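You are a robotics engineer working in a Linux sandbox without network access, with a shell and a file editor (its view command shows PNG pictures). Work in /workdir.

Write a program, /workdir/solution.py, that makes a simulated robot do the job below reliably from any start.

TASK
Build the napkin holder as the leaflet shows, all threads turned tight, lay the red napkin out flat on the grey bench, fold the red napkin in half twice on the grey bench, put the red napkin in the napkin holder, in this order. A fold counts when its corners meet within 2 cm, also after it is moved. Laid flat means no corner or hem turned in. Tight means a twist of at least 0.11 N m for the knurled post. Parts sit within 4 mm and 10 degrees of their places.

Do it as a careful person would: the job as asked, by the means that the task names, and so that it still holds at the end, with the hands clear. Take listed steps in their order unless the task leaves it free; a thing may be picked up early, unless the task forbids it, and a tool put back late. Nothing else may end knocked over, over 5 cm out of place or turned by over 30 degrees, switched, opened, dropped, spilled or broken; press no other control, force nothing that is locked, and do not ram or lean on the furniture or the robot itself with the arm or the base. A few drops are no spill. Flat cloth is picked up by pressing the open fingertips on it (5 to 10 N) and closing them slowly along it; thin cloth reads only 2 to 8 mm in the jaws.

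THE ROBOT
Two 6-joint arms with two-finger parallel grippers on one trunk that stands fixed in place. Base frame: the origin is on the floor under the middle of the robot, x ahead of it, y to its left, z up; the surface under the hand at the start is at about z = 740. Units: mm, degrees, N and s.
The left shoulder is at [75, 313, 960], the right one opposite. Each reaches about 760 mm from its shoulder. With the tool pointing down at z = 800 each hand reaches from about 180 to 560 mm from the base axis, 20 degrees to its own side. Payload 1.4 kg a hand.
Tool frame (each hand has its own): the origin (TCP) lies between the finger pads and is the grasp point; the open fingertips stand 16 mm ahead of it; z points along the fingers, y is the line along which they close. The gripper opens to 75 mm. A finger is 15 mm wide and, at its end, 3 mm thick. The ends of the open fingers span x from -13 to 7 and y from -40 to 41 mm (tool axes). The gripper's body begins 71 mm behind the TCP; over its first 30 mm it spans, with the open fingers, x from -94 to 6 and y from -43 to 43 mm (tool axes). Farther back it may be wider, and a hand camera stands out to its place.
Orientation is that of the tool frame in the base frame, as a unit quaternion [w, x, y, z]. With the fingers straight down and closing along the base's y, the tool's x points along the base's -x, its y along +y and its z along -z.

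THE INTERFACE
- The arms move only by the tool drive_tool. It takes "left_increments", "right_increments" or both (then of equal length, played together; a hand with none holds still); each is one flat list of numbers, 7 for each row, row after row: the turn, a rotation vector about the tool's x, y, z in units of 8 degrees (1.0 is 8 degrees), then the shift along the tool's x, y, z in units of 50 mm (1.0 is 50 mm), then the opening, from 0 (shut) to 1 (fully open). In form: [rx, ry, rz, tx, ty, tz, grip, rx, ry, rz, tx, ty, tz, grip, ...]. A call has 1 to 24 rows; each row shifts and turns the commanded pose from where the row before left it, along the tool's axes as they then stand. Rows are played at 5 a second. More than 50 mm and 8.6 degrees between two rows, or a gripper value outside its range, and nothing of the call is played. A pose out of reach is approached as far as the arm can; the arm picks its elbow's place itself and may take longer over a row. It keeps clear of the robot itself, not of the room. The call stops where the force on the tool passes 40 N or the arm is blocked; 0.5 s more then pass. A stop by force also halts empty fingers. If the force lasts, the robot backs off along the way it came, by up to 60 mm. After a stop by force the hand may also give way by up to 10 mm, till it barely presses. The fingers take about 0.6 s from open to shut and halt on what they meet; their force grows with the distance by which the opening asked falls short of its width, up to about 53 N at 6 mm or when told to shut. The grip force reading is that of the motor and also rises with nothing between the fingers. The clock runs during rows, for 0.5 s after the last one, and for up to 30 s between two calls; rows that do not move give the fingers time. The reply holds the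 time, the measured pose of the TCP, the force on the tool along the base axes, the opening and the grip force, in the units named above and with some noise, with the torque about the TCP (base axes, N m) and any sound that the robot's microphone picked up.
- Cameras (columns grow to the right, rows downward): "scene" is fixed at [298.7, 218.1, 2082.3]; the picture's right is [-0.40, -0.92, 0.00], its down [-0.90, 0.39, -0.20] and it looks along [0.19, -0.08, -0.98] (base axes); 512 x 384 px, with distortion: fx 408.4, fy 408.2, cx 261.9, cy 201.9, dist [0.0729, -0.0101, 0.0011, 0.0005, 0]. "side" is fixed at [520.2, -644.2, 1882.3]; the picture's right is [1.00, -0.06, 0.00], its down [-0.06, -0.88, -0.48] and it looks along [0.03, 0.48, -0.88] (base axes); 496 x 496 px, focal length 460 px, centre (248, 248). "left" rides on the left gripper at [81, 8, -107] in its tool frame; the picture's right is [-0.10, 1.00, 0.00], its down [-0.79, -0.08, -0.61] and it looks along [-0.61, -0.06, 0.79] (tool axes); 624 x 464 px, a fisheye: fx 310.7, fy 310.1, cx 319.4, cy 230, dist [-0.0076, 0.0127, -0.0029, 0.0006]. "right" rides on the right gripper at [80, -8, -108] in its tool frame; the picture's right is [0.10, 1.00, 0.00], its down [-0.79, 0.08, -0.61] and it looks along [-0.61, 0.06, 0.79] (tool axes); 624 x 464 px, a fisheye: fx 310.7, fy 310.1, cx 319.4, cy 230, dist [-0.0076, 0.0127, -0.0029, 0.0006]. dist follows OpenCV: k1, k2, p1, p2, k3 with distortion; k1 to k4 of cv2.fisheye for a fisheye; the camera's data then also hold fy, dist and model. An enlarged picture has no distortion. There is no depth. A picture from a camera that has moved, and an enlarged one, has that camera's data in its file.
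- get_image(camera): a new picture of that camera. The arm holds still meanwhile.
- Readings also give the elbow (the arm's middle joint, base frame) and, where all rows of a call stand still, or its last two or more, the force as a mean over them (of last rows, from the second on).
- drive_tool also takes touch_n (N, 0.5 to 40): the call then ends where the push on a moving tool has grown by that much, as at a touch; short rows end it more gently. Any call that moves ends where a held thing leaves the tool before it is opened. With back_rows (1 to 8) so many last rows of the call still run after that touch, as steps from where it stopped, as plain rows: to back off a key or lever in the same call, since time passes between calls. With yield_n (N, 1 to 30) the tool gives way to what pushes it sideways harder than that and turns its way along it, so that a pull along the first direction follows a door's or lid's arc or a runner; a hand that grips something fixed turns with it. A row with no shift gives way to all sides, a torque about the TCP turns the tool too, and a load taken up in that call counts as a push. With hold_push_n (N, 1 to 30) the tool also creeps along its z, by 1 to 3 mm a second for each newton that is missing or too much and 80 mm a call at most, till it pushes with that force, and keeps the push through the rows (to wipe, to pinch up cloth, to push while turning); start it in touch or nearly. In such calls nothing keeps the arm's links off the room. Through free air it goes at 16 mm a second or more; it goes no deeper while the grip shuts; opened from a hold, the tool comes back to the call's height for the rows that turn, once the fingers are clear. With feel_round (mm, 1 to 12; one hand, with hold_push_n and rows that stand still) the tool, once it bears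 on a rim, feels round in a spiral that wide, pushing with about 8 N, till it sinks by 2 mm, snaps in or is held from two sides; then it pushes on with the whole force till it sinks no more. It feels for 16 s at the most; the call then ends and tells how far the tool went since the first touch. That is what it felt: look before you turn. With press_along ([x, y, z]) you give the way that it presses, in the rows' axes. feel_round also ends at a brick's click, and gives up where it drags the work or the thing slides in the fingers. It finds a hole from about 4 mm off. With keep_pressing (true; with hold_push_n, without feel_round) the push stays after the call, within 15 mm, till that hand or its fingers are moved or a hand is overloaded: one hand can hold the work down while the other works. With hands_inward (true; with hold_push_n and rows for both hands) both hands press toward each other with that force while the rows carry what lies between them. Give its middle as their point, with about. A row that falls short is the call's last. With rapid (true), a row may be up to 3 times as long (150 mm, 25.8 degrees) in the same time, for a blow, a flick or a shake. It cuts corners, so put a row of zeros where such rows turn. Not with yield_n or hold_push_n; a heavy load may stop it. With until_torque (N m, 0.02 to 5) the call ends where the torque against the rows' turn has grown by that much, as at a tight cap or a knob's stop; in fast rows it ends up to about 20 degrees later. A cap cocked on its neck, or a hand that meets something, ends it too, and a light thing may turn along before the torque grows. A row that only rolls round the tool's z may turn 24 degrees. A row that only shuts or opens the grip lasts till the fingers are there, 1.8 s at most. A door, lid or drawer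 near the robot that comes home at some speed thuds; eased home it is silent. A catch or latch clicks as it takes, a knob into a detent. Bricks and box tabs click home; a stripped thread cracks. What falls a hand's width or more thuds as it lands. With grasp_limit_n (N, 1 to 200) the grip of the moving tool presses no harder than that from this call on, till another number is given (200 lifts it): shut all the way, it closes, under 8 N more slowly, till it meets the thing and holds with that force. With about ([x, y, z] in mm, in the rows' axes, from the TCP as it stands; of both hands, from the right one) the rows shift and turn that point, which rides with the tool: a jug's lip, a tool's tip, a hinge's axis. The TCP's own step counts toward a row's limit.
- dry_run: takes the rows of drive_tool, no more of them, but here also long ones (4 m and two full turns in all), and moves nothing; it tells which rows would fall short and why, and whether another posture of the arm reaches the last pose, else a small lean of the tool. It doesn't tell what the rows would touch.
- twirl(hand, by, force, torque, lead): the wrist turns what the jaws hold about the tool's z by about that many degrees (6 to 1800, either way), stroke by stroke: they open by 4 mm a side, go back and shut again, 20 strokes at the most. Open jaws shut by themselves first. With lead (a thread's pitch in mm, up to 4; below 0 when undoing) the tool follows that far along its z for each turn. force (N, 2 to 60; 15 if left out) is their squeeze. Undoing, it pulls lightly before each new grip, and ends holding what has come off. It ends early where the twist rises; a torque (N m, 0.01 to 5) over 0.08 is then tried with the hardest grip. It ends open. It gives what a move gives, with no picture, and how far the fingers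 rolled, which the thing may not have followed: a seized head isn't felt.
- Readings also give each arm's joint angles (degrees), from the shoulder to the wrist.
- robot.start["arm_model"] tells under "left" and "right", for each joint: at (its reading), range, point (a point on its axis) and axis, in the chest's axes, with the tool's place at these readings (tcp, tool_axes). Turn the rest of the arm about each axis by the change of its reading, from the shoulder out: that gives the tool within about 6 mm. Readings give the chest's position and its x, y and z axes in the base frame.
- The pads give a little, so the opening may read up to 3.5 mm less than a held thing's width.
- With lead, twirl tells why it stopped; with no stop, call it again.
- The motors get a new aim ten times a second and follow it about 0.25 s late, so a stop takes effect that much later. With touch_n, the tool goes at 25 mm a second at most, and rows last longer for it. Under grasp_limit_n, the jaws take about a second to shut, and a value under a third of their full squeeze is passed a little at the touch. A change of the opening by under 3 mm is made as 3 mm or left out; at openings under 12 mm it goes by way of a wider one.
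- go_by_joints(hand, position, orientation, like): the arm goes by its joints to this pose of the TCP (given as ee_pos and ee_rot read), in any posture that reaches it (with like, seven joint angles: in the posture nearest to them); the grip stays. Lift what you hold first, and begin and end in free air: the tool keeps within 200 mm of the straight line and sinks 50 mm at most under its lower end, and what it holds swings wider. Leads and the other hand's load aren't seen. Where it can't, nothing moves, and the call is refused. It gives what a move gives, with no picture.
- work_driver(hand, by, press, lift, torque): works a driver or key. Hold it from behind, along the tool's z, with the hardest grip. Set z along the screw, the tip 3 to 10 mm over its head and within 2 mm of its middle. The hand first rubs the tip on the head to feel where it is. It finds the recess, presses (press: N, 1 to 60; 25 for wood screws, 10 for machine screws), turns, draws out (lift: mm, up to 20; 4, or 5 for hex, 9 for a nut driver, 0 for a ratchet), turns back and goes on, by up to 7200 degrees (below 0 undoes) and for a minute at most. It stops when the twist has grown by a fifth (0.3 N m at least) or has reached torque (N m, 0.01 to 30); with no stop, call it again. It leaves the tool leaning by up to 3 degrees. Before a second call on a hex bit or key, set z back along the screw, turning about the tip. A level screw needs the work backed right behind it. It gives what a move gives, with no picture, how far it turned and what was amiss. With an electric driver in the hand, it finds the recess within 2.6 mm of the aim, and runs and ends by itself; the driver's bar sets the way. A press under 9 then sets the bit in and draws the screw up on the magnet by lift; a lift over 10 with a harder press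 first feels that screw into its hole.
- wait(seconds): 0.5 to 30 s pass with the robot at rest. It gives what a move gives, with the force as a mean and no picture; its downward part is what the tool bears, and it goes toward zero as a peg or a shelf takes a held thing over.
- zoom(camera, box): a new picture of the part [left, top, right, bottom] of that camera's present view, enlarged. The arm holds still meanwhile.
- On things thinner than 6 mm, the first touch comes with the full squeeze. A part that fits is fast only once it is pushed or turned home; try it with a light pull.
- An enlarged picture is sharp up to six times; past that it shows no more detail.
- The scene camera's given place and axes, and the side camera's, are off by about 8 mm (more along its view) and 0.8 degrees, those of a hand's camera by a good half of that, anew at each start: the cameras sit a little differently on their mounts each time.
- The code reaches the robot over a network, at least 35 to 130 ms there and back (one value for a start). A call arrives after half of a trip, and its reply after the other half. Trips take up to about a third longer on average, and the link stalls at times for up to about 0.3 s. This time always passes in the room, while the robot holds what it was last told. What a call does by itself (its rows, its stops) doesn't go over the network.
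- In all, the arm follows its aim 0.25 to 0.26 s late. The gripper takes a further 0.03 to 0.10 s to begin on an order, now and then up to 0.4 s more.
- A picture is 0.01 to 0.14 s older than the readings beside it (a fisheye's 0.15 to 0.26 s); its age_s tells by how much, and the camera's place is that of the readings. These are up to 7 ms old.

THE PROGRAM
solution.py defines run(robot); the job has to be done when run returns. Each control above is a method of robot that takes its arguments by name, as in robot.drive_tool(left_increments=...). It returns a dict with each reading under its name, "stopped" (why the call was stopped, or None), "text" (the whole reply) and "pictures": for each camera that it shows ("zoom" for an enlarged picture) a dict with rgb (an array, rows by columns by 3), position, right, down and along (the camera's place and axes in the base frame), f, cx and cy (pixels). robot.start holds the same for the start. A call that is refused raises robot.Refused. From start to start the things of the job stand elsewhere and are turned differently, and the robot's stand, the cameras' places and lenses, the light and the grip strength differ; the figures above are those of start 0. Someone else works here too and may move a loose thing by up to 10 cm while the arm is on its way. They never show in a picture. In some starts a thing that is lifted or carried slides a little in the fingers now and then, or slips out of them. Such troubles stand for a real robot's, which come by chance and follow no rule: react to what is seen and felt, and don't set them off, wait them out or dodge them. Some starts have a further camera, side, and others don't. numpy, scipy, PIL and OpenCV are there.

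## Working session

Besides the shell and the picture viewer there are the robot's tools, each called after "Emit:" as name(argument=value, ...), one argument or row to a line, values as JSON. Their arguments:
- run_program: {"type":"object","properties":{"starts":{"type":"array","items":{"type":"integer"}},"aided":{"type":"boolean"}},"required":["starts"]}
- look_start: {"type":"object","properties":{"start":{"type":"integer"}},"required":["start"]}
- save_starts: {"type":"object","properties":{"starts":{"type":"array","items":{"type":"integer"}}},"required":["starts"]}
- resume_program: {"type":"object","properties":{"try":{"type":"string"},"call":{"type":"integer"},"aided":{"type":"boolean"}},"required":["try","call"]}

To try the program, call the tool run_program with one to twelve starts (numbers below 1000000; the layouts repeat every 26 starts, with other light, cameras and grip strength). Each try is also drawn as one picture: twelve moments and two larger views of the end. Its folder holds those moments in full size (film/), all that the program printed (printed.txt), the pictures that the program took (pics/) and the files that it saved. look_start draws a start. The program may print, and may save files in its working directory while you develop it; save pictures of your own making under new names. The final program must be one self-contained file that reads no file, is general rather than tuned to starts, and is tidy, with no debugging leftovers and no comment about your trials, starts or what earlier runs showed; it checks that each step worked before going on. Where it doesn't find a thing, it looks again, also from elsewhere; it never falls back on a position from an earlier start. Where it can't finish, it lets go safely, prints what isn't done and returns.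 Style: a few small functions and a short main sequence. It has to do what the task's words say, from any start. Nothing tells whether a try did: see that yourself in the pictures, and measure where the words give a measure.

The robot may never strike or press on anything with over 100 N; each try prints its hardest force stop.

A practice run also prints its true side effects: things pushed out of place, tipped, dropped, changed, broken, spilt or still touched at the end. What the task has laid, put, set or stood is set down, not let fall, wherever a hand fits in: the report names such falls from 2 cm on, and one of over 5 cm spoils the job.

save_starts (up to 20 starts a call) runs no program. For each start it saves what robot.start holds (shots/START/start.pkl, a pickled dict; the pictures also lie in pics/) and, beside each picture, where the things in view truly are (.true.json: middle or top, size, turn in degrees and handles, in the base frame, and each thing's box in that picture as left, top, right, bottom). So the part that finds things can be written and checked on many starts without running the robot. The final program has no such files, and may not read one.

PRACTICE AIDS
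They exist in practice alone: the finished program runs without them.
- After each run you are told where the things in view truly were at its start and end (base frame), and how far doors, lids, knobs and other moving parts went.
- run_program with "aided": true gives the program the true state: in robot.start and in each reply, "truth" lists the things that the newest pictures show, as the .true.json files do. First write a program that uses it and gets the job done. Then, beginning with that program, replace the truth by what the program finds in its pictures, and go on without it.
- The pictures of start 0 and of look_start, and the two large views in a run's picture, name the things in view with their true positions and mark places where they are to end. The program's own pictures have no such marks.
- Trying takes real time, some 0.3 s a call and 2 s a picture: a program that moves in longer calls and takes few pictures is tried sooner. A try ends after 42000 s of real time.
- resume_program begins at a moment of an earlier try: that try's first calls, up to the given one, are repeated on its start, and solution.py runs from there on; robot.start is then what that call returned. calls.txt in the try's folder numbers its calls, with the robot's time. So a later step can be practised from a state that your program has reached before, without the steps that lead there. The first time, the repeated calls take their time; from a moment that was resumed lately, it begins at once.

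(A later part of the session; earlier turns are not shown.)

```bash
cd /workdir && cat src/b_robot.py src/g_cloth.py tests/cloth_common.py
```

```text
# ---------------------------------------------------------------- moving the arms

JAW_SPAN = 75.0
JOINT_STIFFNESS = np.array([1.2, 1.2, 1.2, 0.3, 0.2, 0.2])  # N m per degree
FLEX = 0.35  # mm per N by which the arm bends beyond its motors


class Hand:
    """One arm. Poses are true ones: the motors' readings corrected by `offsets` and `base`."""

    def __init__(self, rig, name, side):
        self.rig, self.name, self.side = rig, name, side
        self.offsets, self.base = np.zeros(6), np.zeros(3)
        self.update(rig.robot.start)
        self.command = self.read.copy()
        self.opening = self.width
        self.mount = inv(self.read) @ View(rig.robot.start["pictures"][name]).pose
        self.part = self.grip = self.grasp = None

    def update(self, reply):
        w, x, y, z = reply[self.name + "_ee_rot"]
        self.read = pose(reply[self.name + "_ee_pos"], Rotation.from_quat([x, y, z, w]).as_matrix())
        self.width = reply[self.name + "_grip_width"]
        self.force = np.array(reply.get(self.name + "_mean force", reply[self.name + "_wrist_force"]))

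    def true(self, read):
        q = inverse(self.side, read)
        return moved(forward(self.side, q + self.offsets) @ inv(forward(self.side, q)) @ read, self.base)

    def motors(self, tool):
        """What the motors read at one or many true poses."""
        q = self.joints(tool)
        return forward(self.side, q) @ inv(forward(self.side, q + self.offsets)) @ moved(tool, -self.base)

    def joints(self, tools):
        """Motor angles for one or many true poses."""
        tools = np.array(tools)
        tools[..., :3, 3] -= self.base
        return inverse(self.side, tools) - self.offsets

    def slack(self, tools):
        return joint_slack(self.joints(tools))

    @property
    def pose(self):
        return self.true(self.read)

    @property
    def aim(self):
        return self.true(self.command)

    def line(self, goal, step=45.0, start=None):
        """Poses along the straight way to the goal."""
        start = self.aim if start is None else start
        length, angle = apart(start, goal)
        count = int(max(1, np.ceil(length / step), np.ceil(angle / 7.5)))
        return [blend(start, goal, (i + 1) / count) for i in range(count)]

    def arc(self, goal, start=None):
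        """Poses along the way on which all joints turn evenly."""
        start = self.aim if start is None else start
        q0, q1 = self.joints(start), self.joints(goal)
        count = max(2, int(np.abs(q1 - q0).max() / 7))
        while True:
            path = [moved(forward(self.side, q + self.offsets), self.base) for q in np.linspace(q0, q1, count + 1)]
            steps = np.array([apart(a, b) for a, b in zip(path, path[1:])]).max(0) / [45, 7.5]
            if steps.max() <= 1:
                return path[1:]
            count = max(count + 1, int(count * steps.max()))

    def rows(self, path):
        """Turn (pose, opening) pairs into increments, and advance the commanded pose."""
        out = []
        for goal, opening in path:
            if self.slack(goal) < -8:
                raise Mishap(f"the {self.name} hand cannot reach {at(goal).round()}")
            command = self.motors(goal)
            step = untwist(inv(self.command) @ command)
            out += [*(step[3:] / 8), *(step[:3] / 50), np.clip(opening / JAW_SPAN, 0, 1)]
            self.command, self.opening = command, opening
        return [float(v) for v in out]

    def follow(self, poses, opening=None, **options):
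        opening = self.opening if opening is None else opening
        return self.rig.drive({self: [(p, opening) for p in poses]}, **options)

    def go(self, goal, step=45.0, opening=None, **options):
        return self.follow(self.line(goal, step), opening, **options)

    def nudge(self, by, step=45.0, **options):
        return self.go(moved(self.aim, by), step, **options)

    def jaws(self, opening, **options):
        """Set the opening and give the fingers time."""
        self.follow([self.aim] * 2, opening, **options)
        return self.width

    def settle(self, goal, within=1.0, tries=5):
        return self.rig.settle({self: goal}, within, tries)

    def corrected(self, goal, gain=0.8, most=18.0):
        """The aim that should bring the soft joints from where they rest to the goal."""
        q = self.joints(self.aim) + gain * (self.joints(goal) - self.joints(self.pose))
        aim = moved(forward(self.side, q + self.offsets), self.base) if joint_slack(q) > 0 else goal
        return aim if apart(aim, goal)[0] < most else goal

    def pushing(self, tool, force, point=(0, 0, 0)):
        """The aim that makes the soft joints bear on something at this pose with a force at a point of the tool."""
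        q = self.joints(tool) + self.offsets
        ways = [carry(forward(self.side, q + 0.01 * e) - forward(self.side, q), point) for e in np.eye(6)]
        torques = np.array(ways) @ force / np.radians(0.01) / 1000
        return moved(forward(self.side, q + torques / JOINT_STIFFNESS), self.base)

    def picture(self):
        return self.mounted(self.rig.picture(self.name))

    def mounted(self, view):
        view.hand, view.tool, view.width = self, self.pose, self.width
        view.pose = view.tool @ self.mount
        return view


class Rig:
    """The robot with both hands and its cameras."""

    def __init__(self, robot):
        self.robot = robot
        self.left, self.right = Hand(self, "left", 1), Hand(self, "right", -1)
        self.hands = (self.left, self.right)
        self.scene_pose = View(robot.start["pictures"]["scene"]).pose
        self.heard = ""

    def other(self, hand):
        return self.left if hand is self.right else self.right

    def update(self, reply):
        for hand in self.hands:
            hand.update(reply)
            if hand.part is not None:
                hand.part.pose = hand.pose @ hand.grasp
        self.reply = reply
        self.heard += reply.get("heard") or ""
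        return reply

    def drive(self, paths, **options):
        """Play (pose, opening) pairs for one or both hands; returns why they were cut short, if they were."""
        count = max(len(path) for path in paths.values())
        paths = {hand: [(hand.aim, None)] + path + path[-1:] * (count - len(path)) for hand, path in paths.items()}
        longest = np.array([47.0, 8.1]) * (3 if options.get("rapid") else 1)
        cuts = np.max([[np.ceil(apart(a, b) / longest + 1e-6).max() for (a, _), (b, _) in zip(path, path[1:])] for path in paths.values()], 0)
        paths = {hand: [(blend(a, b, (i + 1) / n), opening) for (a, _), (b, opening), n in zip(path, path[1:], cuts) for i in range(int(n))]
                 for hand, path in paths.items()}
        for first in range(0, int(cuts.sum()), 24):
            rows = {hand.name + "_increments": hand.rows(path[first:first + 24]) for hand, path in paths.items()}
            reply = self.update(self.robot.drive_tool(**rows, **options))
            if reply["stopped"] or "hand out of reach" in reply["text"]:
                for hand in paths:
                    hand.command = hand.read.copy()
                return reply["stopped"] or "out of reach"
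        return None

    def settle(self, goals, within=1.0, tries=5):
        """Correct the aims till the hands rest at their goals."""
        for _ in range(tries):
            off = {hand: goal for hand, goal in goals.items()
                   if np.any(np.array(apart(hand.pose, goal)) > [within, 0.5 * within])}
            if not off:
                break
            self.drive({hand: [(p, hand.opening) for p in hand.line(hand.corrected(goal))] for hand, goal in off.items()})

    def picture(self, camera):
        return View(self.robot.get_image(camera=camera)["pictures"][camera])

    def overview(self):
        view = self.picture("scene")
        view.pose = self.scene_pose
        return view

    def zoom(self, view, points, least=80):
        """An enlarged picture of the part of a view that holds the points."""
        pixels = np.clip(view.project(points), 0, view.size)
        half = np.maximum(np.ptp(pixels, axis=0) / 2 + 6, least / 2 * view.size / view.size.max())
        half = np.minimum(half, view.size / 2)
        middle = np.clip((pixels.min(0) + pixels.max(0)) / 2, half, view.size - half)
        corners = [int(round(v)) for v in np.r_[middle - half, middle + half]]
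        camera = view.hand.name if view.hand else "scene"
        near = View(self.robot.zoom(camera=camera, box=corners)["pictures"]["zoom"])
        near.pose, near.hand, near.tool, near.width = view.pose, view.hand, view.tool, view.width
        return near


# ---------------------------------------------------------------- seeing the napkin

NAPKIN, CLOTH_Z = 375.0, BENCH_Z + 2
STRIPES, FIRST_STRIPE = 50.0, 38.5  # from stripe to stripe, and about how far the first is from a hem
Tip = collections.namedtuple("Tip", "place ways angle true")  # a kink of the outline; `true` is near 1 at a flat corner of the napkin


def redness(logs):
    """High on the napkin, low on its stripes, and about nil on grey and on wood."""
    return logs @ np.float32([1.0, -1.7, 0.7])


def square_to(way):
    return np.array([-way[1], way[0]])


def strip(start, way, steps, aside):
    """Points at steps along a way, each in a row that reaches aside."""
    return start + steps[:, None, None] * way + aside


def stripe_wave(reds, steps):
    """The stripes of a strip as a complex wave, whose angle tells where they lie."""
    profile = reds.mean(1)
    return (profile.mean() - profile) @ np.exp(2j * np.pi * steps / STRIPES)


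def wave_shift(wave):
    return np.angle(wave) * STRIPES / (2 * np.pi)


class Cloth:
    """The napkin as it lies in a plan of the bench."""

    def __init__(self, plan, grey):
        self.plan, cell = plan, plan.cell
        red = redness(plan.logs - grey)
        self.red = red = (red - np.median(red[plan.seen & (red < 0.2)])) * plan.seen
        strong = cv2.morphologyEx(np.uint8(red > 0.35), cv2.MORPH_OPEN, disc(3 / cell))
        mask = cv2.morphologyEx(strong, cv2.MORPH_CLOSE, disc(16 / cell)) | cv2.dilate(strong, disc(16 / cell)) & (red > 0.08)
        mask = np.uint8(cv2.GaussianBlur(np.float32(mask), (0, 0), 2 / cell) > 0.7)
        contour = max(cv2.findContours(mask, cv2.RETR_EXTERNAL, cv2.CHAIN_APPROX_NONE)[0], key=cv2.contourArea, default=None)
        require(contour is not None and cv2.contourArea(contour) * cell ** 2 > 8000, "the napkin is not in sight")
        self.mask = cv2.drawContours(np.zeros_like(mask), [contour], 0, 1, -1)
        self.depth = cv2.distanceTransform(self.mask, cv2.DIST_L2, 5) * cell
        self.share = self.mask.sum() * (cell / NAPKIN) ** 2
        self.centre = plan.place(np.argwhere(self.mask).mean(0))
        line = ndimage.gaussian_filter1d(plan.place(contour[:, 0, ::-1]), 1.5, axis=0, mode="wrap")
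        gone = np.r_[0, np.cumsum(norm(np.diff(line, axis=0)))]
        self.outline = np.stack([np.interp(np.arange(0, gone[-1]), gone, c) for c in line.T], -1)
        slope = sum(part * cv2.Sobel(cv2.GaussianBlur(red, (0, 0), 1.5 / cell), -1, *order) for part, order in ((1, (0, 1)), (1j, (1, 0))))
        self.weave = slope ** 4 / (np.abs(slope) ** 2 + 1e-6) * (self.depth > 5)

    def read(self, image, points):
        cells = self.plan.cells(points)[..., ::-1]
        return sample(np.float32(image), cells.reshape(len(cells), -1, 2)).reshape(cells.shape[:-1])

    def squareness(self, where, way):
        """From -1 to 1, how well the stripes in a part of the plan run along and across a direction."""
        weave = self.weave[where]
        return (weave.sum() / complex(*unit(way)) ** 4).real / (np.abs(weave).sum() + 1e-3)

    def tips(self, arm=26):
        ahead, behind = (unit(np.roll(self.outline, s, 0) - self.outline) for s in (-arm, arm))
        angles = np.degrees(np.arccos(np.clip((ahead * behind).sum(1), -1, 1)))
        angles[self.read(self.mask, self.outline + 8 * unit(ahead + behind)) < 0.5] = 180
        return [self.tip(i, angles[i]) for i in np.flatnonzero((angles == ndimage.minimum_filter1d(angles, arm, mode="wrap")) & (angles < 155))]

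    def tip(self, index, angle):
        sides = [np.take(self.outline, index + s * np.arange(8, 52), 0, mode="wrap") for s in (1, -1)]
        ways = np.array([unit(side[22:].mean(0) - side[:22].mean(0)) for side in sides])
        bent = max(np.ptp(side @ square_to(way)) for side, way in zip(sides, ways))
        place = sides[0].mean(0) + ways[0] * np.linalg.lstsq(np.c_[ways[0], -ways[1]], sides[1].mean(0) - sides[0].mean(0), rcond=None)[0][0]
        stripes = self.squareness(norm(self.plan.points[..., :2] - place) < 70, turn(Z, 45)[:2, :2] @ ways.sum(0))
        steps = np.arange(12, 12 + STRIPES)
        tucks = [wave_shift(stripe_wave(self.read(self.red, strip(place, way, steps, steps[::4, None] * other)), steps - FIRST_STRIPE)) for way, other in (ways, ways[::-1])]
        flaws = np.array([abs(ways[0] @ ways[1]) / 0.35, bent / 7, norm(place - self.outline[index]) / 12, (1 - stripes) / 0.7, *np.divide(tucks, 9)])
        return Tip(place if flaws[2] < 0.7 else self.outline[index], ways, angle, float(np.exp(-(flaws ** 4).sum())))

    def rectangle(self):
        """The pose of the smallest rectangle round the napkin, with y along its longer sides, and its size."""
        middle, size, angle = cv2.minAreaRect(np.float32(self.outline))
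        return flat_pose(*middle, angle + 90 * (size[0] > size[1])), np.sort(size)


def find_napkin(room):
    """Look at the napkin from above, with the hands out of the way."""
    park(room, *room.rig.hands)
    wide = room.rig.overview()
    outline = Cloth(bench_plan(room, wide, CLOTH_Z, 2.0), room.grey).outline
    low, high = outline.min(0) - 30, outline.max(0) + 30
    near = room.rig.zoom(wide, box(*zip(low, high), (CLOTH_Z,)))
    return Cloth(Plan(near, CLOTH_Z, low, high, 1.0), room.grey)


def seen_shift(hand, cloth, place, guess, reach=18):
    """How far the hand's own camera finds the cloth round a place from where the plan has it."""
    view = hand.picture()
    plan = Plan(view, CLOTH_Z, place + guess[:2] - 64, place + guess[:2] + 64, 1.0)
    valid = plan.seen & ~shaded(plan, view, place_balls(hand.pose, hand_balls(hand.width)[:-8]))
    points = np.dstack(np.mgrid[:128 + 2 * reach, :128 + 2 * reach]) + plan.low - reach - guess[:2]
    scores = cv2.matchTemplate(cloth.read(cloth.red, points), cv2.GaussianBlur(redness(plan.logs), (0, 0), 1.5), cv2.TM_CCOEFF_NORMED, mask=np.uint8(valid))
    best = np.unravel_index(np.nan_to_num(scores).argmax(), scores.shape)
    print("   seen", hand.name, reach - np.array(best), scores[best], valid.mean())
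    return guess + np.r_[reach - np.array(best), 0.0] * (scores[best] > 0.75)


def off_middle(hand, cloth, pinch, drawn):
    """By the stripes in the hand's picture, how far along its closing way the jaws stand from the cloth's point that is to be pinched.
    The cloth has been drawn in from each side by about `drawn`."""
    view, tip, steps = hand.picture(), carry(hand.pose, FINGERTIPS)[:2], 27 + hand.width / 2 + np.arange(STRIPES)
    aside = np.arange(0, 16, 2)[:, None] * square_to(pinch.closing) * np.sign(square_to(pinch.closing) @ (cloth.centre - pinch.place))
    pulls = []
    for way in (pinch.closing, -pinch.closing):
        pixels = view.project(np.pad(strip(tip, way, steps, aside), [(0, 0), (0, 0), (0, 1)], constant_values=CLOTH_Z))
        seen = stripe_wave(redness(np.log(sample(view.rgb, pixels) + 20.0)), steps)
        planned = stripe_wave(cloth.read(cloth.red, strip(pinch.place, way, steps + drawn, aside)), steps)
        pulls.append(wave_shift(planned / seen))
    return (pulls[0] - pulls[1]) / 2
def loose_blocks(room):
    """dev: unassembled parts as obstacles, from the truth"""
    out = []
    for t in room.rig.robot.truth:
        if 'centre' in t and t['name'] in ('wire rail', 'name plate', 'knurled post'):
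            half = {'wire rail': (5, 85, 72), 'name plate': (40, 5, 50), 'knurled post': (22, 22, 30)}[t['name']]
            out.append(Block(flat_pose(*(np.array(t['centre']) + room.off)[:2], t['yaw']), half))
    return out
def unbuilt(robot):
    room = surveyed(robot); park(room, *room.rig.hands); find_clutter(room); room.heap = []
    room.clutter += loose_blocks(room)
    return room
_zoom = Rig.zoom
def _zoom2(s, *a, **k):
    s.last_zoom = _zoom(s, *a, **k); return s.last_zoom
Rig.zoom = _zoom2
def look(room, name):
    c = find_napkin(room); z = room.rig.last_zoom
    z.truth = things(room.rig, 'red napkin'); z.grey = room.grey; z.off = room.off; keep(z, name); c.view = z; c.name = name
    c.open = z.truth[0]['lies_open'] if z.truth else -1; c.tc = np.array(z.truth[0]['own_corners']) + room.off if z.truth else np.zeros((4, 3))
    checkpoint(room, name); clock(room, f'{name} open {c.open} share {c.share:.2f}')
    return c
def mark(c, d):
    p = [g[1].place for g in d.grips.values()]; c.view.marks = [(p[0], p[-1])] + [(g[1].place - 19 * g[1].closing, g[1].place + 19 * g[1].closing) for g in d.grips.values()]; keep(c.view, c.name)
    print('   plan', round(d.cost), [(h.name, at(t[0])[:2].round().tolist(), round(heading(t[0][:3, 0])), [round(float(np.degrees(np.arccos(-p[2, 2])))) for p in t[[0, 6, -1]]]) for h, t in {h: d.tools(h, *g, d.span)[0] for h, g in d.grips.items()}.items()], at(d.end).round())
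def gaps(tc): return [round(float(norm(tc[a] - tc[b]))) for a, b in itertools.combinations(range(4), 2)]
def relink(room):
    for p in room.parts: p.kind = {'post': POST, 'rail': RAIL}.get(p.kind.name, PLATE); p.balls = p.kind.balls
tag = ['']
def snap(room, name, cams):
    for cam in cams:
        if cam == 'side' and cam not in room.rig.robot.start['pictures'] and not getattr(room, 'side', True): continue
        try: v = room.rig.picture(cam) if cam == 'side' else getattr(room.rig, cam).picture()
        except Exception: continue
        v.truth = things(room.rig, 'red napkin'); v.off = room.off; v.hands = [(h.pose, h.width) for h in room.rig.hands]; keep(v, f'{tag[0]}_{name}_{cam}')
def offs(d, tc):
    """corners in the frame of the drape's end, rounded"""
    return carry(inv(d.end), tc).round().astype(int).tolist() if len(tc) else None
def tcs(room):
    t = things(room.rig, 'red napkin'); return np.array(t[0]['own_corners']) + room.off if t else np.zeros((0, 3))
def watch_hang(d):
    if tag[0][:1] in 'fs': snap(d.room, 'hang', ['side']); print('   hang', offs(d, tcs(d.room)))
def watch_down(d):
    if tag[0][:1] in 'fs': snap(d.room, 'down', ['side']); print('   down', offs(d, tcs(d.room)))
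def pair_gaps(tc): return sorted(gaps(tc))
def folds(room, c, story):
    room.mishaps = 0; tag[0] = 'f1'
    d = plan_fold(room, c); mark(c, d); d.play(c)
    c = look(room, 'f1'); story.append(f'f1 {pair_gaps(c.tc)[:2]} {c.rectangle()[1].round()}'); print('   laid', offs(d, c.tc))
    return fold2(room, c, story)
def fold2(room, c, story):
    s = plan_turn(room, c); s.play(c)
    c = look(room, 't'); story.append(f't {pair_gaps(c.tc)[:2]}'); tag[0] = 'f2'
    d = plan_fold(room, c, s.opened); mark(c, d); d.width -= 4; d.play(c)
    c = look(room, 'f2'); story.append(f'f2 {pair_gaps(c.tc)[-1]} {c.rectangle()[1].round()}'); print('   laid', offs(d, c.tc))
    return c
def stow_test(room, c, story, k, opened, into=None):
    tag[0] = f's{k}'; held = unit(c.tc.mean(0)[:2] - c.centre) * (1 if opened else -1)
    d = plan_stow(room, c, held, flat_pose(390, 0, 0, CLOTH_Z) if into is None else into); mark(c, d); d.play(c)
    c = look(room, f's{k}'); story.append(f'{"O" if opened else "C"} {pair_gaps(c.tc)[-1]} {c.rectangle()[1].round()}'); print('   laid', offs(d, c.tc))
    return c
def run_no(): return int(_os.getcwd().split('/')[-1].split('_')[0])
```

```bash
cd /workdir && cat src/c_plan.py dev/devtail.py; cat tests/batch1.py
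```

```text
# ---------------------------------------------------------------- the room, and ways through it

TRUNK = [Block(shift(0, 0, 822), (148, 420, 22), 21), Block(shift(0, 0, 1000), (0, 0, 600), 45)]
TRUNK += [Block(shift(60, y, 900), (0, 0, 80), 68) for y in (-300, 300)]


class Room:
    """What is known of the bench and the things on it."""

    def __init__(self, robot):
        self.rig = Rig(robot)
        self.bench = self.holder = self.board = None
        self.parts, self.heap, self.clutter = [], [], []
        self.mishaps, self.chance = 0, np.random.default_rng(0)

    def whims(self, shape):
        """Random additions to the scores of plans, so that after mishaps other plans get their turn."""
        return self.chance.normal(0, min(self.mishaps, 4), shape)

    def fixtures(self):
        """The bench, and walls that may stand beside and behind it."""
        x, y = BENCH_SIZE / 2
        return [Block(self.bench @ shift(z=-200), (x, y, 200)), Block(self.bench @ shift(y=y + 215), (2000, 200, 2000)),
                Block(self.bench @ shift(x=x + 200), (200, 2000, 2000))]

    def obstacles(self, without=()):
        blocks = self.fixtures() + self.heap + self.clutter
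        if self.holder is not None:
            blocks += [Block(self.holder, (HOLDER_HALF, HOLDER_HALF, HOLDER_TOP)), Block(self.board, (*BOARD_HALF, BOARD_TOP))]
            blocks += [capsule(*carry(self.board, [(x, y, 5), (x, y, 24)]), 8) for x in (-35, 35) for y in (-22, 140)]
            blocks += [capsule(*carry(self.holder, [(x, y, 5), (x, y, SOCKET_TOP - 6)]), 7)
                       for x in (-SOCKET_X, SOCKET_X) for y in (-SOCKET_Y, SOCKET_Y)]
            blocks += [Block(self.holder @ shift(y=SLOT_Y), (39, 6, SLOT_TOP)), Block(self.board @ shift(y=-128), (24, 7, 22))]
            blocks += [Block(self.holder @ shift(x, STUD_Y), (0, 0, STUD_TOP - 3), 3) for x in (-STUD_X, STUD_X)]
            blocks += [Block(self.board @ shift(x, -75), (0, 0, 16), 3) for x in (-41, 41)]
        for part in self.parts:
            if part not in without and part.pose is not None:
                blocks += part.blocks()
        return blocks

    def clearance(self, hand, tools, width=None, without=(), other=None, load=True):
        """For each tool pose, the least distance from the hand and its load to anything else."""
        tools = np.asarray(tools).reshape(-1, 4, 4)
        balls = hand_balls(hand.opening if width is None else width)
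        if hand.part is not None and load:
            balls = np.r_[balls, place_balls(hand.grasp, hand.part.balls)]
        points, least = place_balls(tools, balls)[..., :3], trunk_gap(hand, tools, balls)
        for block in self.obstacles([*without, hand.part]):
            near = norm(tools[:, :3, 3] - block.centre) < block.reach + 340
            if near.any():
                least[near] = np.minimum(least[near], (block.distance(points[near]) - balls[:, 3]).min(1))
        partner = self.rig.other(hand)
        if other is not False:
            theirs = arm_balls(partner, partner.aim if other is None else other) + [0, 0, 0, 20]
            theirs = theirs[theirs[:, 3] > 29]
            least = np.minimum(least, (norm(points[:, balls[:, 3] > 9, None] - theirs[:, :3])
                                       - balls[balls[:, 3] > 9, 3:] - theirs[:, 3]).min((1, 2)))
        return least


def place_balls(poses, balls):
    """Balls carried by one or many poses."""
    centres = balls[:, :3] @ np.swapaxes(poses[..., :3, :3], -1, -2) + poses[..., None, :3, 3]
    return np.concatenate([centres, np.broadcast_to(balls[:, 3:], (*centres.shape[:-1], 1))], -1)


def trunk_gap(hand, tools, balls):
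    """The room left to the robot's own trunk, which it keeps clear of by its motors' readings."""
    points = place_balls(hand.motors(tools), balls)[..., :3]
    return np.min([block.distance(points) - balls[:, 3] for block in TRUNK], (0, -1))


def ball_gap(a, b):
    """The least distance from one or many sets of balls to another."""
    return (norm(a[..., None, :3] - b[:, :3]) - a[..., None, 3] - b[:, 3]).min((-1, -2))


def arm_balls(hand, tool, width=None):
    upper, fore, wrist, _ = arm_frames(hand.side, hand.joints(tool))
    links = np.r_[np.linspace(at(upper), at(fore), 5), np.linspace(at(fore), at(wrist), 5)]
    return np.r_[place_balls(tool, hand_balls(hand.opening if width is None else width)), np.c_[links, np.full(10, 64.0)]]


def route(room, hand, goal, margin):
    """A free way through the air to the goal, as poses."""
    start = hand.aim
    ends = room.clearance(hand, [start, goal])
    best, best_gap = None, -np.inf
    aside, inward, chance = hand.side * 110 * Y + 40 * Z, 60 * Z - 180 * X, room.chance
    ways = [(0, 0, 0), (50 * Z, 50 * Z, 0), (0, 90 * Z, 0), (90 * Z, 0, 0), (110 * Z, 110 * Z, 0), (0, aside, 0), (aside, 0, 0), (aside, aside, 0),
            (-80 * start[:3, 2], 0, 0), (0, -80 * goal[:3, 2], 0), (-80 * start[:3, 2], -80 * goal[:3, 2], 0), (60 * Z, 60 * Z, 1), (0, 0, 1)]
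    ways += [(inward, 0, 0), (0, inward, 0), (inward, 0, 1), (0, inward, 1)]
    ways += [(chance.normal(aside / 3, 60) * (i % 3 != 0), chance.normal(aside / 3, 60) * (i % 3 != 1), i % 2) for i in range(90)]
    for leave, arrive, by_home in ways:
        stops = [moved(start, leave), *[rest_pose(hand)] * by_home, moved(goal, arrive)]
        if np.any(hand.slack(stops) < np.minimum(0.5, hand.slack([start, *[start] * by_home, goal]) - 0.1)):
            continue
        path = hand.line(stops[0]) if np.any(leave) else []
        for a, b in zip(stops, stops[1:]):
            path += hand.arc(b, a)
        path += hand.line(goal, start=stops[-1]) if np.any(arrive) else []
        dense = [blend(a, b, share) for a, b in zip([start] + path, path) for share in (0.5, 1.0)]
        gone = np.array([[apart(p, end)[0] for end in (start, goal)] for p in dense])
        wanted = np.minimum(margin, (ends - 2 + 0.15 * gone).min(1))
        gap = (room.clearance(hand, dense) - wanted).min()
        if gap > best_gap:
            best, best_gap = path, gap
        if gap >= 0:
            break
    if best_gap < 4 - margin:
        raise Mishap(f"no free way for the {hand.name} hand to {at(goal).round()}")
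    return best


def travel(room, hand, goal, opening=None):
    """Move a hand through the air; where it is held up, it tries a wider way."""
    if np.any(np.array(apart(hand.aim, hand.pose)) > (30, 10)):
        hand.command = hand.read.copy()
    for margin in (12, 30, 50):
        path = route(room, hand, goal, margin)
        hand.follow(path + path[-1:], opening)
        if np.all(np.array(apart(hand.pose, goal)) < np.array((9, 2.2)) * (1 if margin == 12 else 1.6)):
            return
        hand.command = hand.read.copy()
    raise Mishap(f"the {hand.name} hand is blocked")


def rest_pose(hand):
    return shift(290, 340 * hand.side, 960) @ DOWN


def park_pose(room, hand):
    """A pose far to the hand's own side, clear of the walls."""
    for y, yaw in ((470, 30), (470, 0), (445, 0), (420, 0), (395, 0), (370, 0)):
        tool = shift(200, y * hand.side, 980) @ turn(Z, yaw * hand.side) @ DOWN
        balls = place_balls(tool, hand_balls(JAW_SPAN))
        if min((wall.distance(balls[:, :3]) - balls[:, 3]).min() for wall in room.fixtures()) > 20:
            break
    return tool


def park(room, *hands):
    """Move hands out of the scene camera's way."""
    for hand in hands:
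        if apart(hand.aim, park_pose(room, hand))[0] > 15:
            travel(room, hand, park_pose(room, hand))


def attitudes(tilts=(0, 15, 30, 45), step=15):
    """Tool orientations that lean from straight down by the given angles."""
    leans = [np.eye(4)] * (0 in tilts) + [turn(turn(Z, a)[:3, 0], t) for t in tilts if t for a in range(0, 360, 30)]
    return np.array([lean @ turn(Z, yaw) @ DOWN for lean in leans for yaw in range(0, 360, step)])


ATTITUDES = attitudes((0, 15, 30, 45, 60, 75))


def lookouts(room, hand, point, distances, lowest=850.0, gaze=(-0.3, 0, 1)):
    """Free, reachable tool poses whose camera has the point in the open part of its picture."""
    tools = np.concatenate([ATTITUDES] * len(distances))
    sight = np.repeat(distances, len(ATTITUDES))[:, None] * unit(gaze) + at(hand.mount)
    tools[:, :3, 3] = point - np.einsum("nij,nj->ni", tools[:, :3, :3], sight)
    tools = tools[(hand.slack(tools) > 5) & (tools[:, 2, 3] > lowest)]
    return tools[room.clearance(hand, tools, JAW_SPAN if hand.part is None else None) > 25] if len(tools) else tools


def gaze_of(hand, tools, point):
    return unit(point - (tools @ hand.mount)[..., :3, 3])


def look_at(room, hand, point, distance, along=-Z, lowest=850.0):
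    """Move a hand's camera so that it sees the point along about the given direction."""
    for stretch in (1.0, 1.3, 1.7, 2.3):
        tools = lookouts(room, hand, point, [distance * stretch], lowest)
        if len(tools):
            effort = np.abs(hand.joints(tools) - hand.joints(hand.aim)).sum(1)
            travel(room, hand, tools[np.argmax(gaze_of(hand, tools, point) @ unit(along) - effort / 1500)])
            return hand.picture()
    raise Mishap(f"the {hand.name} hand cannot look at {point.round()}")


import pickle as _pk, time as _tm
np.set_printoptions(precision=1, suppress=True, linewidth=170)
class _Log:
    """dev wrapper: records every call"""
    def __init__(s, robot):
        s._r = robot; s.start = robot.start; s.Refused = robot.Refused; s.n = 0; s.last = robot.start; s.truth = robot.start.get('truth', [])
        s.f = open('calls.pkl', 'wb'); _pk.dump(('start', {}, robot.start), s.f); s.t0 = _tm.time()
    def __getattr__(s, name):
        def call(**k):
            r = getattr(s._r, name)(**k); s.n += 1; s.last = r
            if 'truth' in r: s.truth = r['truth']
            _pk.dump((name, k, r), s.f); s.f.flush()
            if r.get('stopped'): print('   [%d stopped] %s' % (s.n, r['stopped'][:150]))
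            for key in r:
                if 'sound' in key or 'heard' in key: print('   [%d %s] %s' % (s.n, key, r[key]))
            return r
        return call
def things(rig, name):
    return [t for t in rig.robot.truth if t['name'] == name]
class _P(_pk.Pickler):
    def persistent_id(s, o):
        if isinstance(o, _Log): return 'robot'
        if isinstance(o, type) and globals().get(o.__name__) is o: return 'G:' + o.__name__
    def reducer_override(s, o):
        if globals().get(type(o).__name__) is type(o) and not isinstance(o, _Log):
            d = dict(o.__dict__)
            if isinstance(o, View): d['tones'] = {}
            return (object.__new__, (type(o),), d)
        return NotImplemented
def checkpoint(room, name, extra=None):
    n = room.rig.robot.n
    with open(f'ck_{n}.pkl', 'wb') as f: _P(f).dump((room, extra, n))
    print(f'[checkpoint {name}: call {n}]')
def restore(robot, run, n):
    class U(_pk.Unpickler):
        def persistent_load(s, i): return robot if i == 'robot' else globals()[i[2:]]
    room, extra, robot.n = U(open(f'/workdir/runs/{run}/ck_{n}.pkl', 'rb')).load()
    return room, extra
def keep(view, name):
    cv2.imwrite(name + '.png', view.rgb[..., ::-1])
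    d = {k: v for k, v in view.__dict__.items() if k not in ('tones', 'hand')}; d['hand'] = view.hand.name if view.hand else None
    _pk.dump(d, open(name + '.pk', 'wb'))
import os as _os
def start_no(): return int(_os.getcwd().split('start')[-1].split('_')[0])
def surveyed(robot):
    """dev: survey with cache per start number"""
    path = f'/workdir/cache/{start_no()}.pkl'
    room = Room(robot); rig = room.rig
    if _os.path.exists(path):
        d = _pk.load(open(path, 'rb'))
        room.bench, room.holder, room.board, rig.scene_pose = d['room']
        for h in rig.hands: h.offsets, h.base, h.mount = d[h.name]
        for h in rig.hands: h.follow(h.arc(rest_pose(h)) + [rest_pose(h)])
    else:
        survey(room)
        _pk.dump({'room': (room.bench, room.holder, room.board, rig.scene_pose), **{h.name: (h.offsets, h.base, h.mount) for h in rig.hands}}, open(path, 'wb'))
    robot.get_image(camera='scene')
    t = [t for t in robot.truth if t['name'] == 'napkin holder' and 'centre' in t]
    b = [t for t in robot.truth if t['name'] == 'rail board']
    room.off = np.zeros(3)
    if t: room.off[:2] = (at(room.holder) - t[0]['centre'])[:2] if not b else ((at(room.holder) - t[0]['centre'] + at(room.board) - b[0]['centre']) / 2)[:2]
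    return room
def true_corners(room):
    room.rig.robot.get_image(camera='scene')
    n = things(room.rig, 'red napkin')[0]
    return np.array(n['own_corners']) + room.off, n['lies_open']
def see(room, name=None, low=(180, -330), high=(760, 400)):
    rig = room.rig; v = rig.overview()
    if not hasattr(room, 'grey'):
        P = Plan(v, 740, (0, -900), (1000, 600), 10.0); room.grey = np.median(P.logs[P.seen & within(P.points, room.bench, BENCH_SIZE / 2)], 0)
    z = rig.zoom(v, box((low[0], high[0]), (low[1], high[1]), (740,)))
    z.truth = [t for t in rig.robot.truth if t['name'] == 'red napkin']; z.grey = room.grey; z.off = room.off
    if name: keep(z, name)
    return Cloth(room, z)
def clock(room, what):
    print(f'{what}: sim {room.rig.reply["time"]:.0f} real {_tm.time() - room.rig.robot.t0:.0f} call {room.rig.robot.n}')
import traceback as _tb, builtins as _bi
_logf = open('log.txt', 'w')
def print(*a, **k):
    _bi.print(*a, file=_logf, flush=True)
def say(*a):
    print(*a); _bi.print(*a)
def guard(f):
    def run(robot):
        try: f(_Log(robot))
        except Exception as e:
            print(_tb.format_exc()); say('EXC', repr(e)[:150], [f'{x.name}:{x.lineno}' for x in _tb.extract_tb(e.__traceback__)[-4:]])
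    return run
_tn = [0]
def trace(sights, name):
    sights = sights if isinstance(sights, list) else [sights]
    for v in {id(s.view): s.view for s in sights}.values():
        im = v.rgb.copy()
        for s in sights:
            if s.view is not v: continue
            for u in v.pixels(s.contour(4.0)[0]): cv2.circle(im, tuple(int(a * 16) for a in u), 14, (255, 0, 255), -1, cv2.LINE_AA, 4)
            if len(s.rays):
                for u, o in zip(v.pixels(s.rays), np.abs(s.misses()) < 2.5 * s.noise): cv2.circle(im, tuple(int(a * 16) for a in u), 14, (0, 255, 0) if o else (255, 0, 0), -1, cv2.LINE_AA, 4)
        cv2.putText(im, f'{_tn[0]} {name}', (4, v.size[1] - 8), 0, 0.7, (255, 255, 0), 2)
        cv2.imwrite(f't{_tn[0]:03d}.jpg', im[..., ::-1]); print(f'   t{_tn[0]} {name}'); _tn[0] += 1
def truth_of(room, part):
    name = {'post': 'knurled post', 'rail': 'wire rail'}.get(part.kind.name, part.kind.name)
    c = [t for t in things(room.rig, name) if 'centre' in t]
    if not c: return 'no truth'
    t = min(c, key=lambda t: norm(t['centre'] - part.middle))
    return f"err {part.middle - t['centre'] - getattr(room, 'off', 0)} tilt {np.degrees(np.arccos(part.pose[2, 2])):.0f}/{t['tilt']}"
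def truth_at(room, part, seat):
    name = {'post': 'knurled post', 'rail': 'wire rail'}.get(part.kind.name, part.kind.name)
    c = [t for t in things(room.rig, name) if 'centre' in t]; H = [t for t in things(room.rig, 'napkin holder') if 'centre' in t]
    if not c or not H: return 'no truth'
    t = min(c, key=lambda t: norm(t['centre'] - part.middle)); H = flat_pose(*H[0]['centre'][:2], H[0]['yaw'])
    S = min(H @ part.seat @ part.kind.turns, key=lambda s: apart(s, seat)[1])
    return f"E {carry(inv(seat), part.middle) - carry(inv(S), t['centre'])} tilt {np.degrees(np.arccos((inv(seat) @ part.pose)[2, 2])):.0f}/{t['tilt']}"
ROUGH = {'0': ROUGH_PULL,
 '1': Pull([(375,359,0),(375,345,0)], [(345,336,0),(303,320,0),(261,303,0),(218,284,0),(176,258,-4),(134,215,-8),(95,163,-12),(59,108,-16),(26,55,-20)], [(0,13,-20)], 55),
 '2': Pull([(375,359,0),(375,345,0)], [(310,336,0),(228,303,0),(150,241,-8),(82,150,-16),(29,65,-20)], [(0,13,-20)],55),
 '4': Pull([(290,372,0),(290,360,0)], [(335,360,0),(380,360,0),(380,345,0),(270,315,0),(150,245,-8),(65,135,-16),(16,52,-20)], [(0,13,-20)],55)}
def watch_hang(d):
    if tag[0][:1] in 'fs': snap(d.room, 'hang', ['side'])
    else: d.room.rig.robot.get_image(camera='scene')
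    print('   hang', offs(d, tcs(d.room)))
def watch_down(d): pass
def cycle(room, c, story, k):
    room.mishaps = 0; tag[0] = f'f1_{k}'
    d = plan_fold(room, c); mark(c, d); d.play(c)
    c = look(room, f'f1_{k}'); story.append(f'f1{pair_gaps(c.tc)[:2]}'); print('   laid', offs(d, c.tc))
    if pair_gaps(c.tc)[1] > 35: return
    s = plan_turn(room, c); s.play(c)
    c = look(room, f't_{k}'); story.append(f't{pair_gaps(c.tc)[:2]}'); tag[0] = f'f2_{k}'
    by = (-4, 0, 4)[(start_no() + k) % 3]
    d = plan_fold(room, c, s.opened); mark(c, d); d.width += by; d.play(c)
    c = look(room, f'f2_{k}'); story.append(f'f2({by}) {pair_gaps(c.tc)[-1]}'); print('   laid', offs(d, c.tc))
    if pair_gaps(c.tc)[-1] > 50: return
    tag[0] = f's_{k}'
    d = fold_drape(room, edge_pinches(c, X[:2])); mark(c, d); d.width -= 4; print('   start', carry(inv(d.start), c.tc).round().astype(int).tolist()); d.play(c)
    c = look(room, f's_{k}'); story.append(f's {pair_gaps(c.tc)[-1]}'); print('   laid', offs(d, c.tc))
@guard
def run(robot):
    global ROUGH_PULL
    room = unbuilt(robot); story = []; neat = False; v = start_no()
    try:
        for k in range(30):
            try:
                c = look(room, f'r{k}'); story.append(f'{c.open * 100:.0f}'); tag[0] = f'r{k}'
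                flat = flat_corners(c) is not None
                if _tm.time() - robot.t0 > (2700 if flat else 2800): return
                if flat:
                    story.append('FLAT'); neat = False; cycle(room, c, story, k); continue
                name = list(ROUGH)[v % 4]; ROUGH_PULL = ROUGH[name]
                d = plan_spread(room, c, not neat or c.share > 0.8); mark(c, d); neat = d.pull is HEM_PULL
                story.append(('N' if neat else 'r' + name) + '*' * (len(d.grips) == 1)); print('   variant', story[-1]); v += not neat; d.play(c)
            except Mishap as e:
                print(e); story.append(f'[{str(e)[:16]}]'); room.mishaps += 1
                if any(h.width < 10 for h in room.rig.hands): let_go(room.rig, dict.fromkeys(room.rig.hands, 42), 30)
    finally: say(' '.join(story))
```

```bash
cd /workdir && ./py - <<'E'
from util import *
c = calls('096_start2')
for i in (26,27,28):
    n,k,r = c[i]; print(i,n,{a:(len(b)//7 if isinstance(b,list) else b) for a,b in k.items()}, r['text'][-420:].replace('\n',' | '))
E
cat tests/pl.py | head -50; cat dev/seq.py; cat runs/096_start2/log.txt | tail -20
```

```text
26 get_image {'camera': 'right'} taken
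27 drive_tool {'left_increments': 5, 'right_increments': 5} 8, 3.0] | right_moment: [-0.05, 0.07, 0.02] | right_grip_width: 13.0 | right_grasp_force: 0.1 | right_joint angles: [45.3, 21.8, 0.0, 134.5, 1.3, 81.4, -43.3] | right_elbow: [143.1, -215.9, 1205.0] | left joints allow a turn about the tool's z of: [70.0, -170.0] | right joints allow a turn about the tool's z of: [170.0, -70.0] | chest position: [-0.1, 0.2, 960.3] | chest axes: [[1.0, 0.0, 0.0001], [0.0, 1.0, 0.0], [-0.0001, 0.0, 1.0]]
28 get_image {'camera': 'right'} taken
def closeup(room, h, name, half=55):
    v = h.picture(); z = room.rig.zoom(v, carry(h.pose, box((0,), (-half, half), (-15, 40)))); keep(z, name)
def lab_pinch(room, c, h, place, closing, opening, tilt, press, pace, still, name, lean=20, shots=(2, 4, 6), frame=None, lift=50):
    rig = room.rig
    tools = [flat_pose(*place, heading(closing), CLOTH_Z) @ turn(X, l) @ turn(Z, yaw) @ DOWN @ pose(-FINGERTIPS) for l in (lean, -lean) for yaw in (90, -90)]
    tool = max(tools, key=lambda t: (t[1, 2] + t[1, 0]) * -h.side - 9 * (h.slack(t) < 2))
    if (tool[1, 0] * -h.side) > 0: pass
    tool = moved(tool @ pose(FINGERTIPS) @ turn(X, tilt * np.sign(tool[:2, 1] @ closing)) @ pose(-FINGERTIPS), 4 * Z)
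    travel(room, h, backed(tool, 40), opening); h.go(tool, 20); h.settle(tool, 2, 1)
    tool = moved(tool, seen_shift(h, c, place, np.zeros(3))); h.settle(tool, 1.3, 3)
    rest = moved(h.aim, -6 * Z); F = frame if frame is not None else flat_pose(*place, heading(closing), CLOTH_Z)
    def tell(n):
        closeup(room, h, f'{name}{n}'); tc = carry(inv(F), tcs(room)); tc = tc[norm(tc[:, :2]) < 110]
        say('  ', name, n, h.width, carry(inv(F) @ h.pose, FINGERTIPS).round().astype(int).tolist(), tc.round().astype(int).tolist())
    rig.drive({h: [(h.pushing(rest, -s * press * Z, FINGERTIPS), opening) for s in (0, .3, .6, 1, 1)]}); tell(0)
    ws = [*np.arange(opening, 11, -pace)[1:], 0, 0]; way = np.r_[closing, 0]; at_ = lambda w: moved(rest, still * (opening - max(w, 4)) / 2 * way)
    rows = [(h.pushing(at_(w), -press * Z, FINGERTIPS) @ shift(0.6 * (i % 2)), w) for i, w in enumerate(ws)]
    cuts = [0, len(rows) // 4, len(rows) // 2, len(rows) - 3, len(rows)]
    for n, (a, b) in enumerate(zip(cuts, cuts[1:])):
        rig.drive({h: rows[a:b]}); tell(n + 1)
    h.go(at_(0), 15); h.go(moved(h.aim, lift * Z), 20); tell(5)
# seq.py "tries" names... : one row per try, whole pictures
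from vc import *
def T(r,n,size=320):
    tile=np.zeros((size*3//4,size,3),np.uint8); p=f'/workdir/runs/{r}/{n.rstrip("@")}.png'
    if not os.path.exists(p): return tile
    if n.endswith('@'): c=cl(r,n[:-1]); im=drawcloth(c,c.tc,1,28)
    else: im=np.array(Image.open(p).convert('RGB'))
    k=min(size/im.shape[1],tile.shape[0]/im.shape[0]); im=cv2.resize(im,None,fx=k,fy=k,interpolation=cv2.INTER_AREA)[:tile.shape[0],:size]; tile[:im.shape[0],:im.shape[1]]=im
    cv2.putText(tile,f'{r[:3]} {n}',(2,tile.shape[0]-5),0,.45,(255,255,0),1); return tile
size=int(os.environ.get('S',320))
save('/workdir/a.png',np.vstack([np.hstack([T(r,n,size) for n in sys.argv[2:]]) for r in sys.argv[1].split()]))
[checkpoint t: call 110]
t open 0.51 share 0.50: sim 191 real 1 call 110
   plan 8 [('left', [323.0, 91.0], 98, [20, 24, 21]), ('right', [344.0, -72.0], -82, [20, 24, 21])] [352.   0. 742.]
  start [[324, -90, -1], [-51, -87, -1], [-50, -86, 0], [320, -92, -1]]
   seen left [-3 -3] 0.94881666 0.8905029296875
   seen right [0 6] 0.9448751 0.91534423828125
   pinched 1.5 [('left', 2.6), ('right', 9.1)]
  pinch [[316, -80, -1], [-5, -77, 0], [-4, -78, 4], [312, -82, -1]] [2.6, 9.1]
  hang [[-116, 85, -34], [-120, 61, 215], [-76, -78, 327], [-63, -42, -1]] [[-73, 75, 330], [-71, -70, 330]] [2.6, 9.1]
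  far [[-134, 98, -29], [59, -10, 48], [134, -82, 133], [-87, -51, -1]] [[137, 73, 138], [140, -71, 135]] [2.6, 9.1]
  down [[-131, 102, -27], [48, 17, 1], [-49, -82, 26], [-88, -51, -1]] [[-41, 75, 39], [-46, -70, 28]] [2.6, 9.1]
  open [[-132, 102, -27], [48, 17, 1], [-76, -75, -2], [-89, -50, -1]] [[-47, 75, 32], [-58, -71, 8]] [13.5, 13.0]
[checkpoint f2: call 141]
f2 open 0.28 share 0.27: sim 234 real 126 call 141
f2 200 [216. 224.] [[-130, 104, -26], [48, 17, 1], [-85, -72, -1], [-89, -50, -1]] 141
```

```bash
cd /workdir && ./py - <<'E'
from util import *
c = calls('096_start2')
for i in range(20,29):
    n,k,r = c[i]; print(i,n,{a:(len(b)//7 if isinstance(b,list) else b) for a,b in k.items()}, r.get('stopped'), r['text'][:260].replace('\n',' | '))
print([round(x,2) for x in c[27][1]['left_increments']])
E
```

```text
20 get_image {'camera': 'right'} None taken
21 drive_tool {'left_increments': 11, 'right_increments': 11} None time: 219.2 | left_ee_pos: [500.4, 59.4, 902.2] | left_ee_rot: [0.186, 0.713, 0.672, -0.07] | left_wrist_force: [3.7, -2.6, 1.7] | left_moment: [0.04, 0.1, 0.1] | left_grip_width: 2.6 | left_grasp_force: 56.9 | left_joint angles: [28.3, 40.9, 0.0, 67.0, 53.8, 75.8, -62.8] | l
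22 get_image {'camera': 'side'} None taken
23 get_image {'camera': 'right'} None taken
24 drive_tool {'left_increments': 14, 'right_increments': 14} None time: 222.7 | left_ee_pos: [320.4, 54.6, 802.2] | left_ee_rot: [0.24, 0.71, 0.661, -0.034] | left_wrist_force: [-3.7, 2.9, 1.1] | left_moment: [-0.04, -0.06, 0.18] | left_grip_width: 2.6 | left_grasp_force: 56.4 | left_joint angles: [46.6, 16.9, 0.0, 133.1, 2.3, 86.0, -46.5
25 get_image {'camera': 'side'} None taken
26 get_image {'camera': 'right'} None taken
27 drive_tool {'left_increments': 5, 'right_increments': 5} None time: 224.3 | left_ee_pos: [315.0, 55.0, 794.1] | left_ee_rot: [0.228, 0.713, 0.661, -0.043] | left_wrist_force: [-0.4, -0.5, -0.5] | left_moment: [0.03, -0.04, -0.04] | left_grip_width: 13.5 | left_grasp_force: 0.0 | left_joint angles: [46.7, 18.1, 0.0, 133.2, 2.2, 85.0, -
28 get_image {'camera': 'right'} None taken
[0.88, -0.0, -0.24, 0.18, -0.52, 0.52, 0.18, 0.0, -0.01, -0.0, -0.01, -0.14, -0.01, 0.35, 0.0, -0.01, -0.0, -0.01, -0.14, -0.01, 0.53, 0.0, -0.01, -0.0, -0.01, -0.14, -0.01, 0.7, 0.01, -0.01, -0.0, -0.01, -0.14, -0.01, 0.88]
```

```bash
cd /workdir && ./py - <<'E'
from util import *
c = calls('096_start2')
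for i in (24,27):
    n,k,r = c[i]; print(i,[l for l in r['text'].split('\n') if not l.startswith(('left_','right_','chest'))], list(r.keys()))
E
cat runs/096_start2/calls.txt | tail -12 | cut -c1-250
```

```text
24 ['time: 222.7', 'left hand out of reach, approached as far as the arm can: row 13 (row 13: the arm would meet the other arm; short by 10.0 mm and 2.0 degrees)', "left joints allow a turn about the tool's z of: [70.0, -170.0]", "right joints allow a turn about the tool's z of: [170.0, -70.0]"] ['stopped', 'text', 'time', 'left_ee_pos', 'left_ee_rot', 'left_wrist_force', 'left_moment', 'left_grip_width', 'left_grasp_force', 'left_joint angles', 'left_elbow', 'left hand out of reach, approached as far as the arm can', 'right_ee_pos', 'right_ee_rot', 'right_wrist_force', 'right_moment', 'right_grip_width', 'right_grasp_force', 'right_joint angles', 'right_elbow', "left joints allow a turn about the tool's z of", "right joints allow a turn about the tool's z of", 'chest position', 'chest axes', 'truth', 'pictures']
27 ['time: 224.3', 'left hand out of reach, approached as far as the arm can: row 1 (row 1: the arm would meet the other arm; short by 31.0 mm and 6.0 degrees)', "left joints allow a turn about the tool's z of: [70.0, -170.0]", "right joints allow a turn about the tool's z of: [170.0, -70.0]"] ['stopped', 'text', 'time', 'left_ee_pos', 'left_ee_rot', 'left_wrist_force', 'left_moment', 'left_grip_width', 'left_grasp_force', 'left_joint angles', 'left_elbow', 'left hand out of reach, approached as far as the arm can', 'right_ee_pos', 'right_ee_rot', 'right_wrist_force', 'right_moment', 'right_grip_width', 'right_grasp_force', 'right_joint angles', 'right_elbow', "left joints allow a turn about the tool's z of", "right joints allow a turn about the tool's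 z of", 'chest position', 'chest axes', 'truth', 'pictures']
130 219.3 s get_image
131 219.4 s get_image
132 222.7 s drive_tool
133 222.8 s get_image
134 222.9 s get_image
135 224.3 s drive_tool
136 224.4 s get_image
137 225.7 s drive_tool
138 230.0 s drive_tool
139 234.2 s drive_tool
140 234.4 s get_image
141 234.5 s zoom
```

```bash
cd /workdir && grep -n "def hand_balls" -A22 src/a_geometry.py src/a_zshapes.py | head -60; grep -n "def arm_frames" -A14 src/a_geometry.py; grep -l "meet the other arm" runs/*/calls.pkl 2>/dev/null | tr '\n' ' '; du -sh runs; df -h /workdir | tail -1
```

```text
src/a_zshapes.py:54:def hand_balls(width):
src/a_zshapes.py-55-    """Balls (centre, radius) that cover the hand and wrist, in the tool's frame."""
src/a_zshapes.py-56-    balls = []
src/a_zshapes.py-57-    for z, low, thick in ((14, -7, 3), (7, -12, 4.5), (0, -17, 5.5), (-10, -25, 7.5), (-20, -33, 11.5),
src/a_zshapes.py-58-                          (-32, -42, 16), (-46, -56, 22), (-60, -92, 25)):
src/a_zshapes.py-59-        radius = thick / 2
src/a_zshapes.py-60-        for x in np.linspace(low + radius, 7 - radius, int((7 - low) / max(thick, 7)) + 2):
src/a_zshapes.py-61-            balls += [(x, s * (width / 2 + radius), z, radius) for s in (1, -1)]
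src/a_zshapes.py-62-    balls += [(x, y, -84, 17) for x in (-76, -44, -12) for y in (-30, 0, 30)]
src/a_zshapes.py-63-    balls += [(-44, 0, z, 34) for z in (-115, -145)] + [(-44, 0, -180, 46), (-44, 0, -225, 50)]
src/a_zshapes.py-64-    balls += [(x, 0, -120, 10) for x in (10, 30, 50, 70)] + [(90, 0, -118, 28)]
src/a_zshapes.py-65-    return np.array(balls)
132:def arm_frames(side, q):
133-    """Poses of the shoulder, elbow, wrist and tool; side is 1 for left and -1 for right."""
134-    q = np.moveaxis(q, -1, 0)
135-    upper = pose(shoulder(side)) @ swivel(Z, -side * q[0]) @ shift(20) @ swivel(Y, q[1])
136-    fore = upper @ shift(z=UPPER_ARM) @ swivel(Y, q[2] - 90)
137-    wrist = fore @ shift(245, 0, 60) @ swivel(Y, q[3] - 90)
138-    hand = wrist @ shift(z=-WRIST_DROP) @ swivel(X, side * (q[4] - 90)) @ swivel(Z, side * q[5])
139-    return upper, fore, wrist, hand @ DOWN @ pose(-WRIST_IN_TOOL)
140-
141-
142-def forward(side, q):
143-    return arm_frames(side, q)[-1]
144-
145-
146-def inverse(side, tools):
runs/007_start0/calls.pkl runs/008_start0/calls.pkl runs/023_start2/calls.pkl runs/024_start2/calls.pkl runs/032_start2/calls.pkl runs/034_start2/calls.pkl runs/035_start2/calls.pkl runs/037_start2/calls.pkl runs/051_start24/calls.pkl runs/053_start20/calls.pkl runs/053_start3/calls.pkl runs/054_start8/calls.pkl runs/061_start19/calls.pkl runs/062_start0/calls.pkl runs/063_start11/calls.pkl runs/063_start24/calls.pkl runs/074_start3/calls.pkl runs/075_start3/calls.pkl runs/076_start3/calls.pkl runs/077_start3/calls.pkl runs/078_start3/calls.pkl runs/081_start3/calls.pkl runs/085_start3/calls.pkl runs/086_start3/calls.pkl runs/090_start2/calls.pkl runs/090_start3/calls.pkl runs/090_start5/calls.pkl runs/090_start9/calls.pkl runs/091_start2/calls.pkl runs/092_start2/calls.pkl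 runs/096_start2/calls.pkl 23G	runs
/dev/vda        252G   25G   57G  30% /
```

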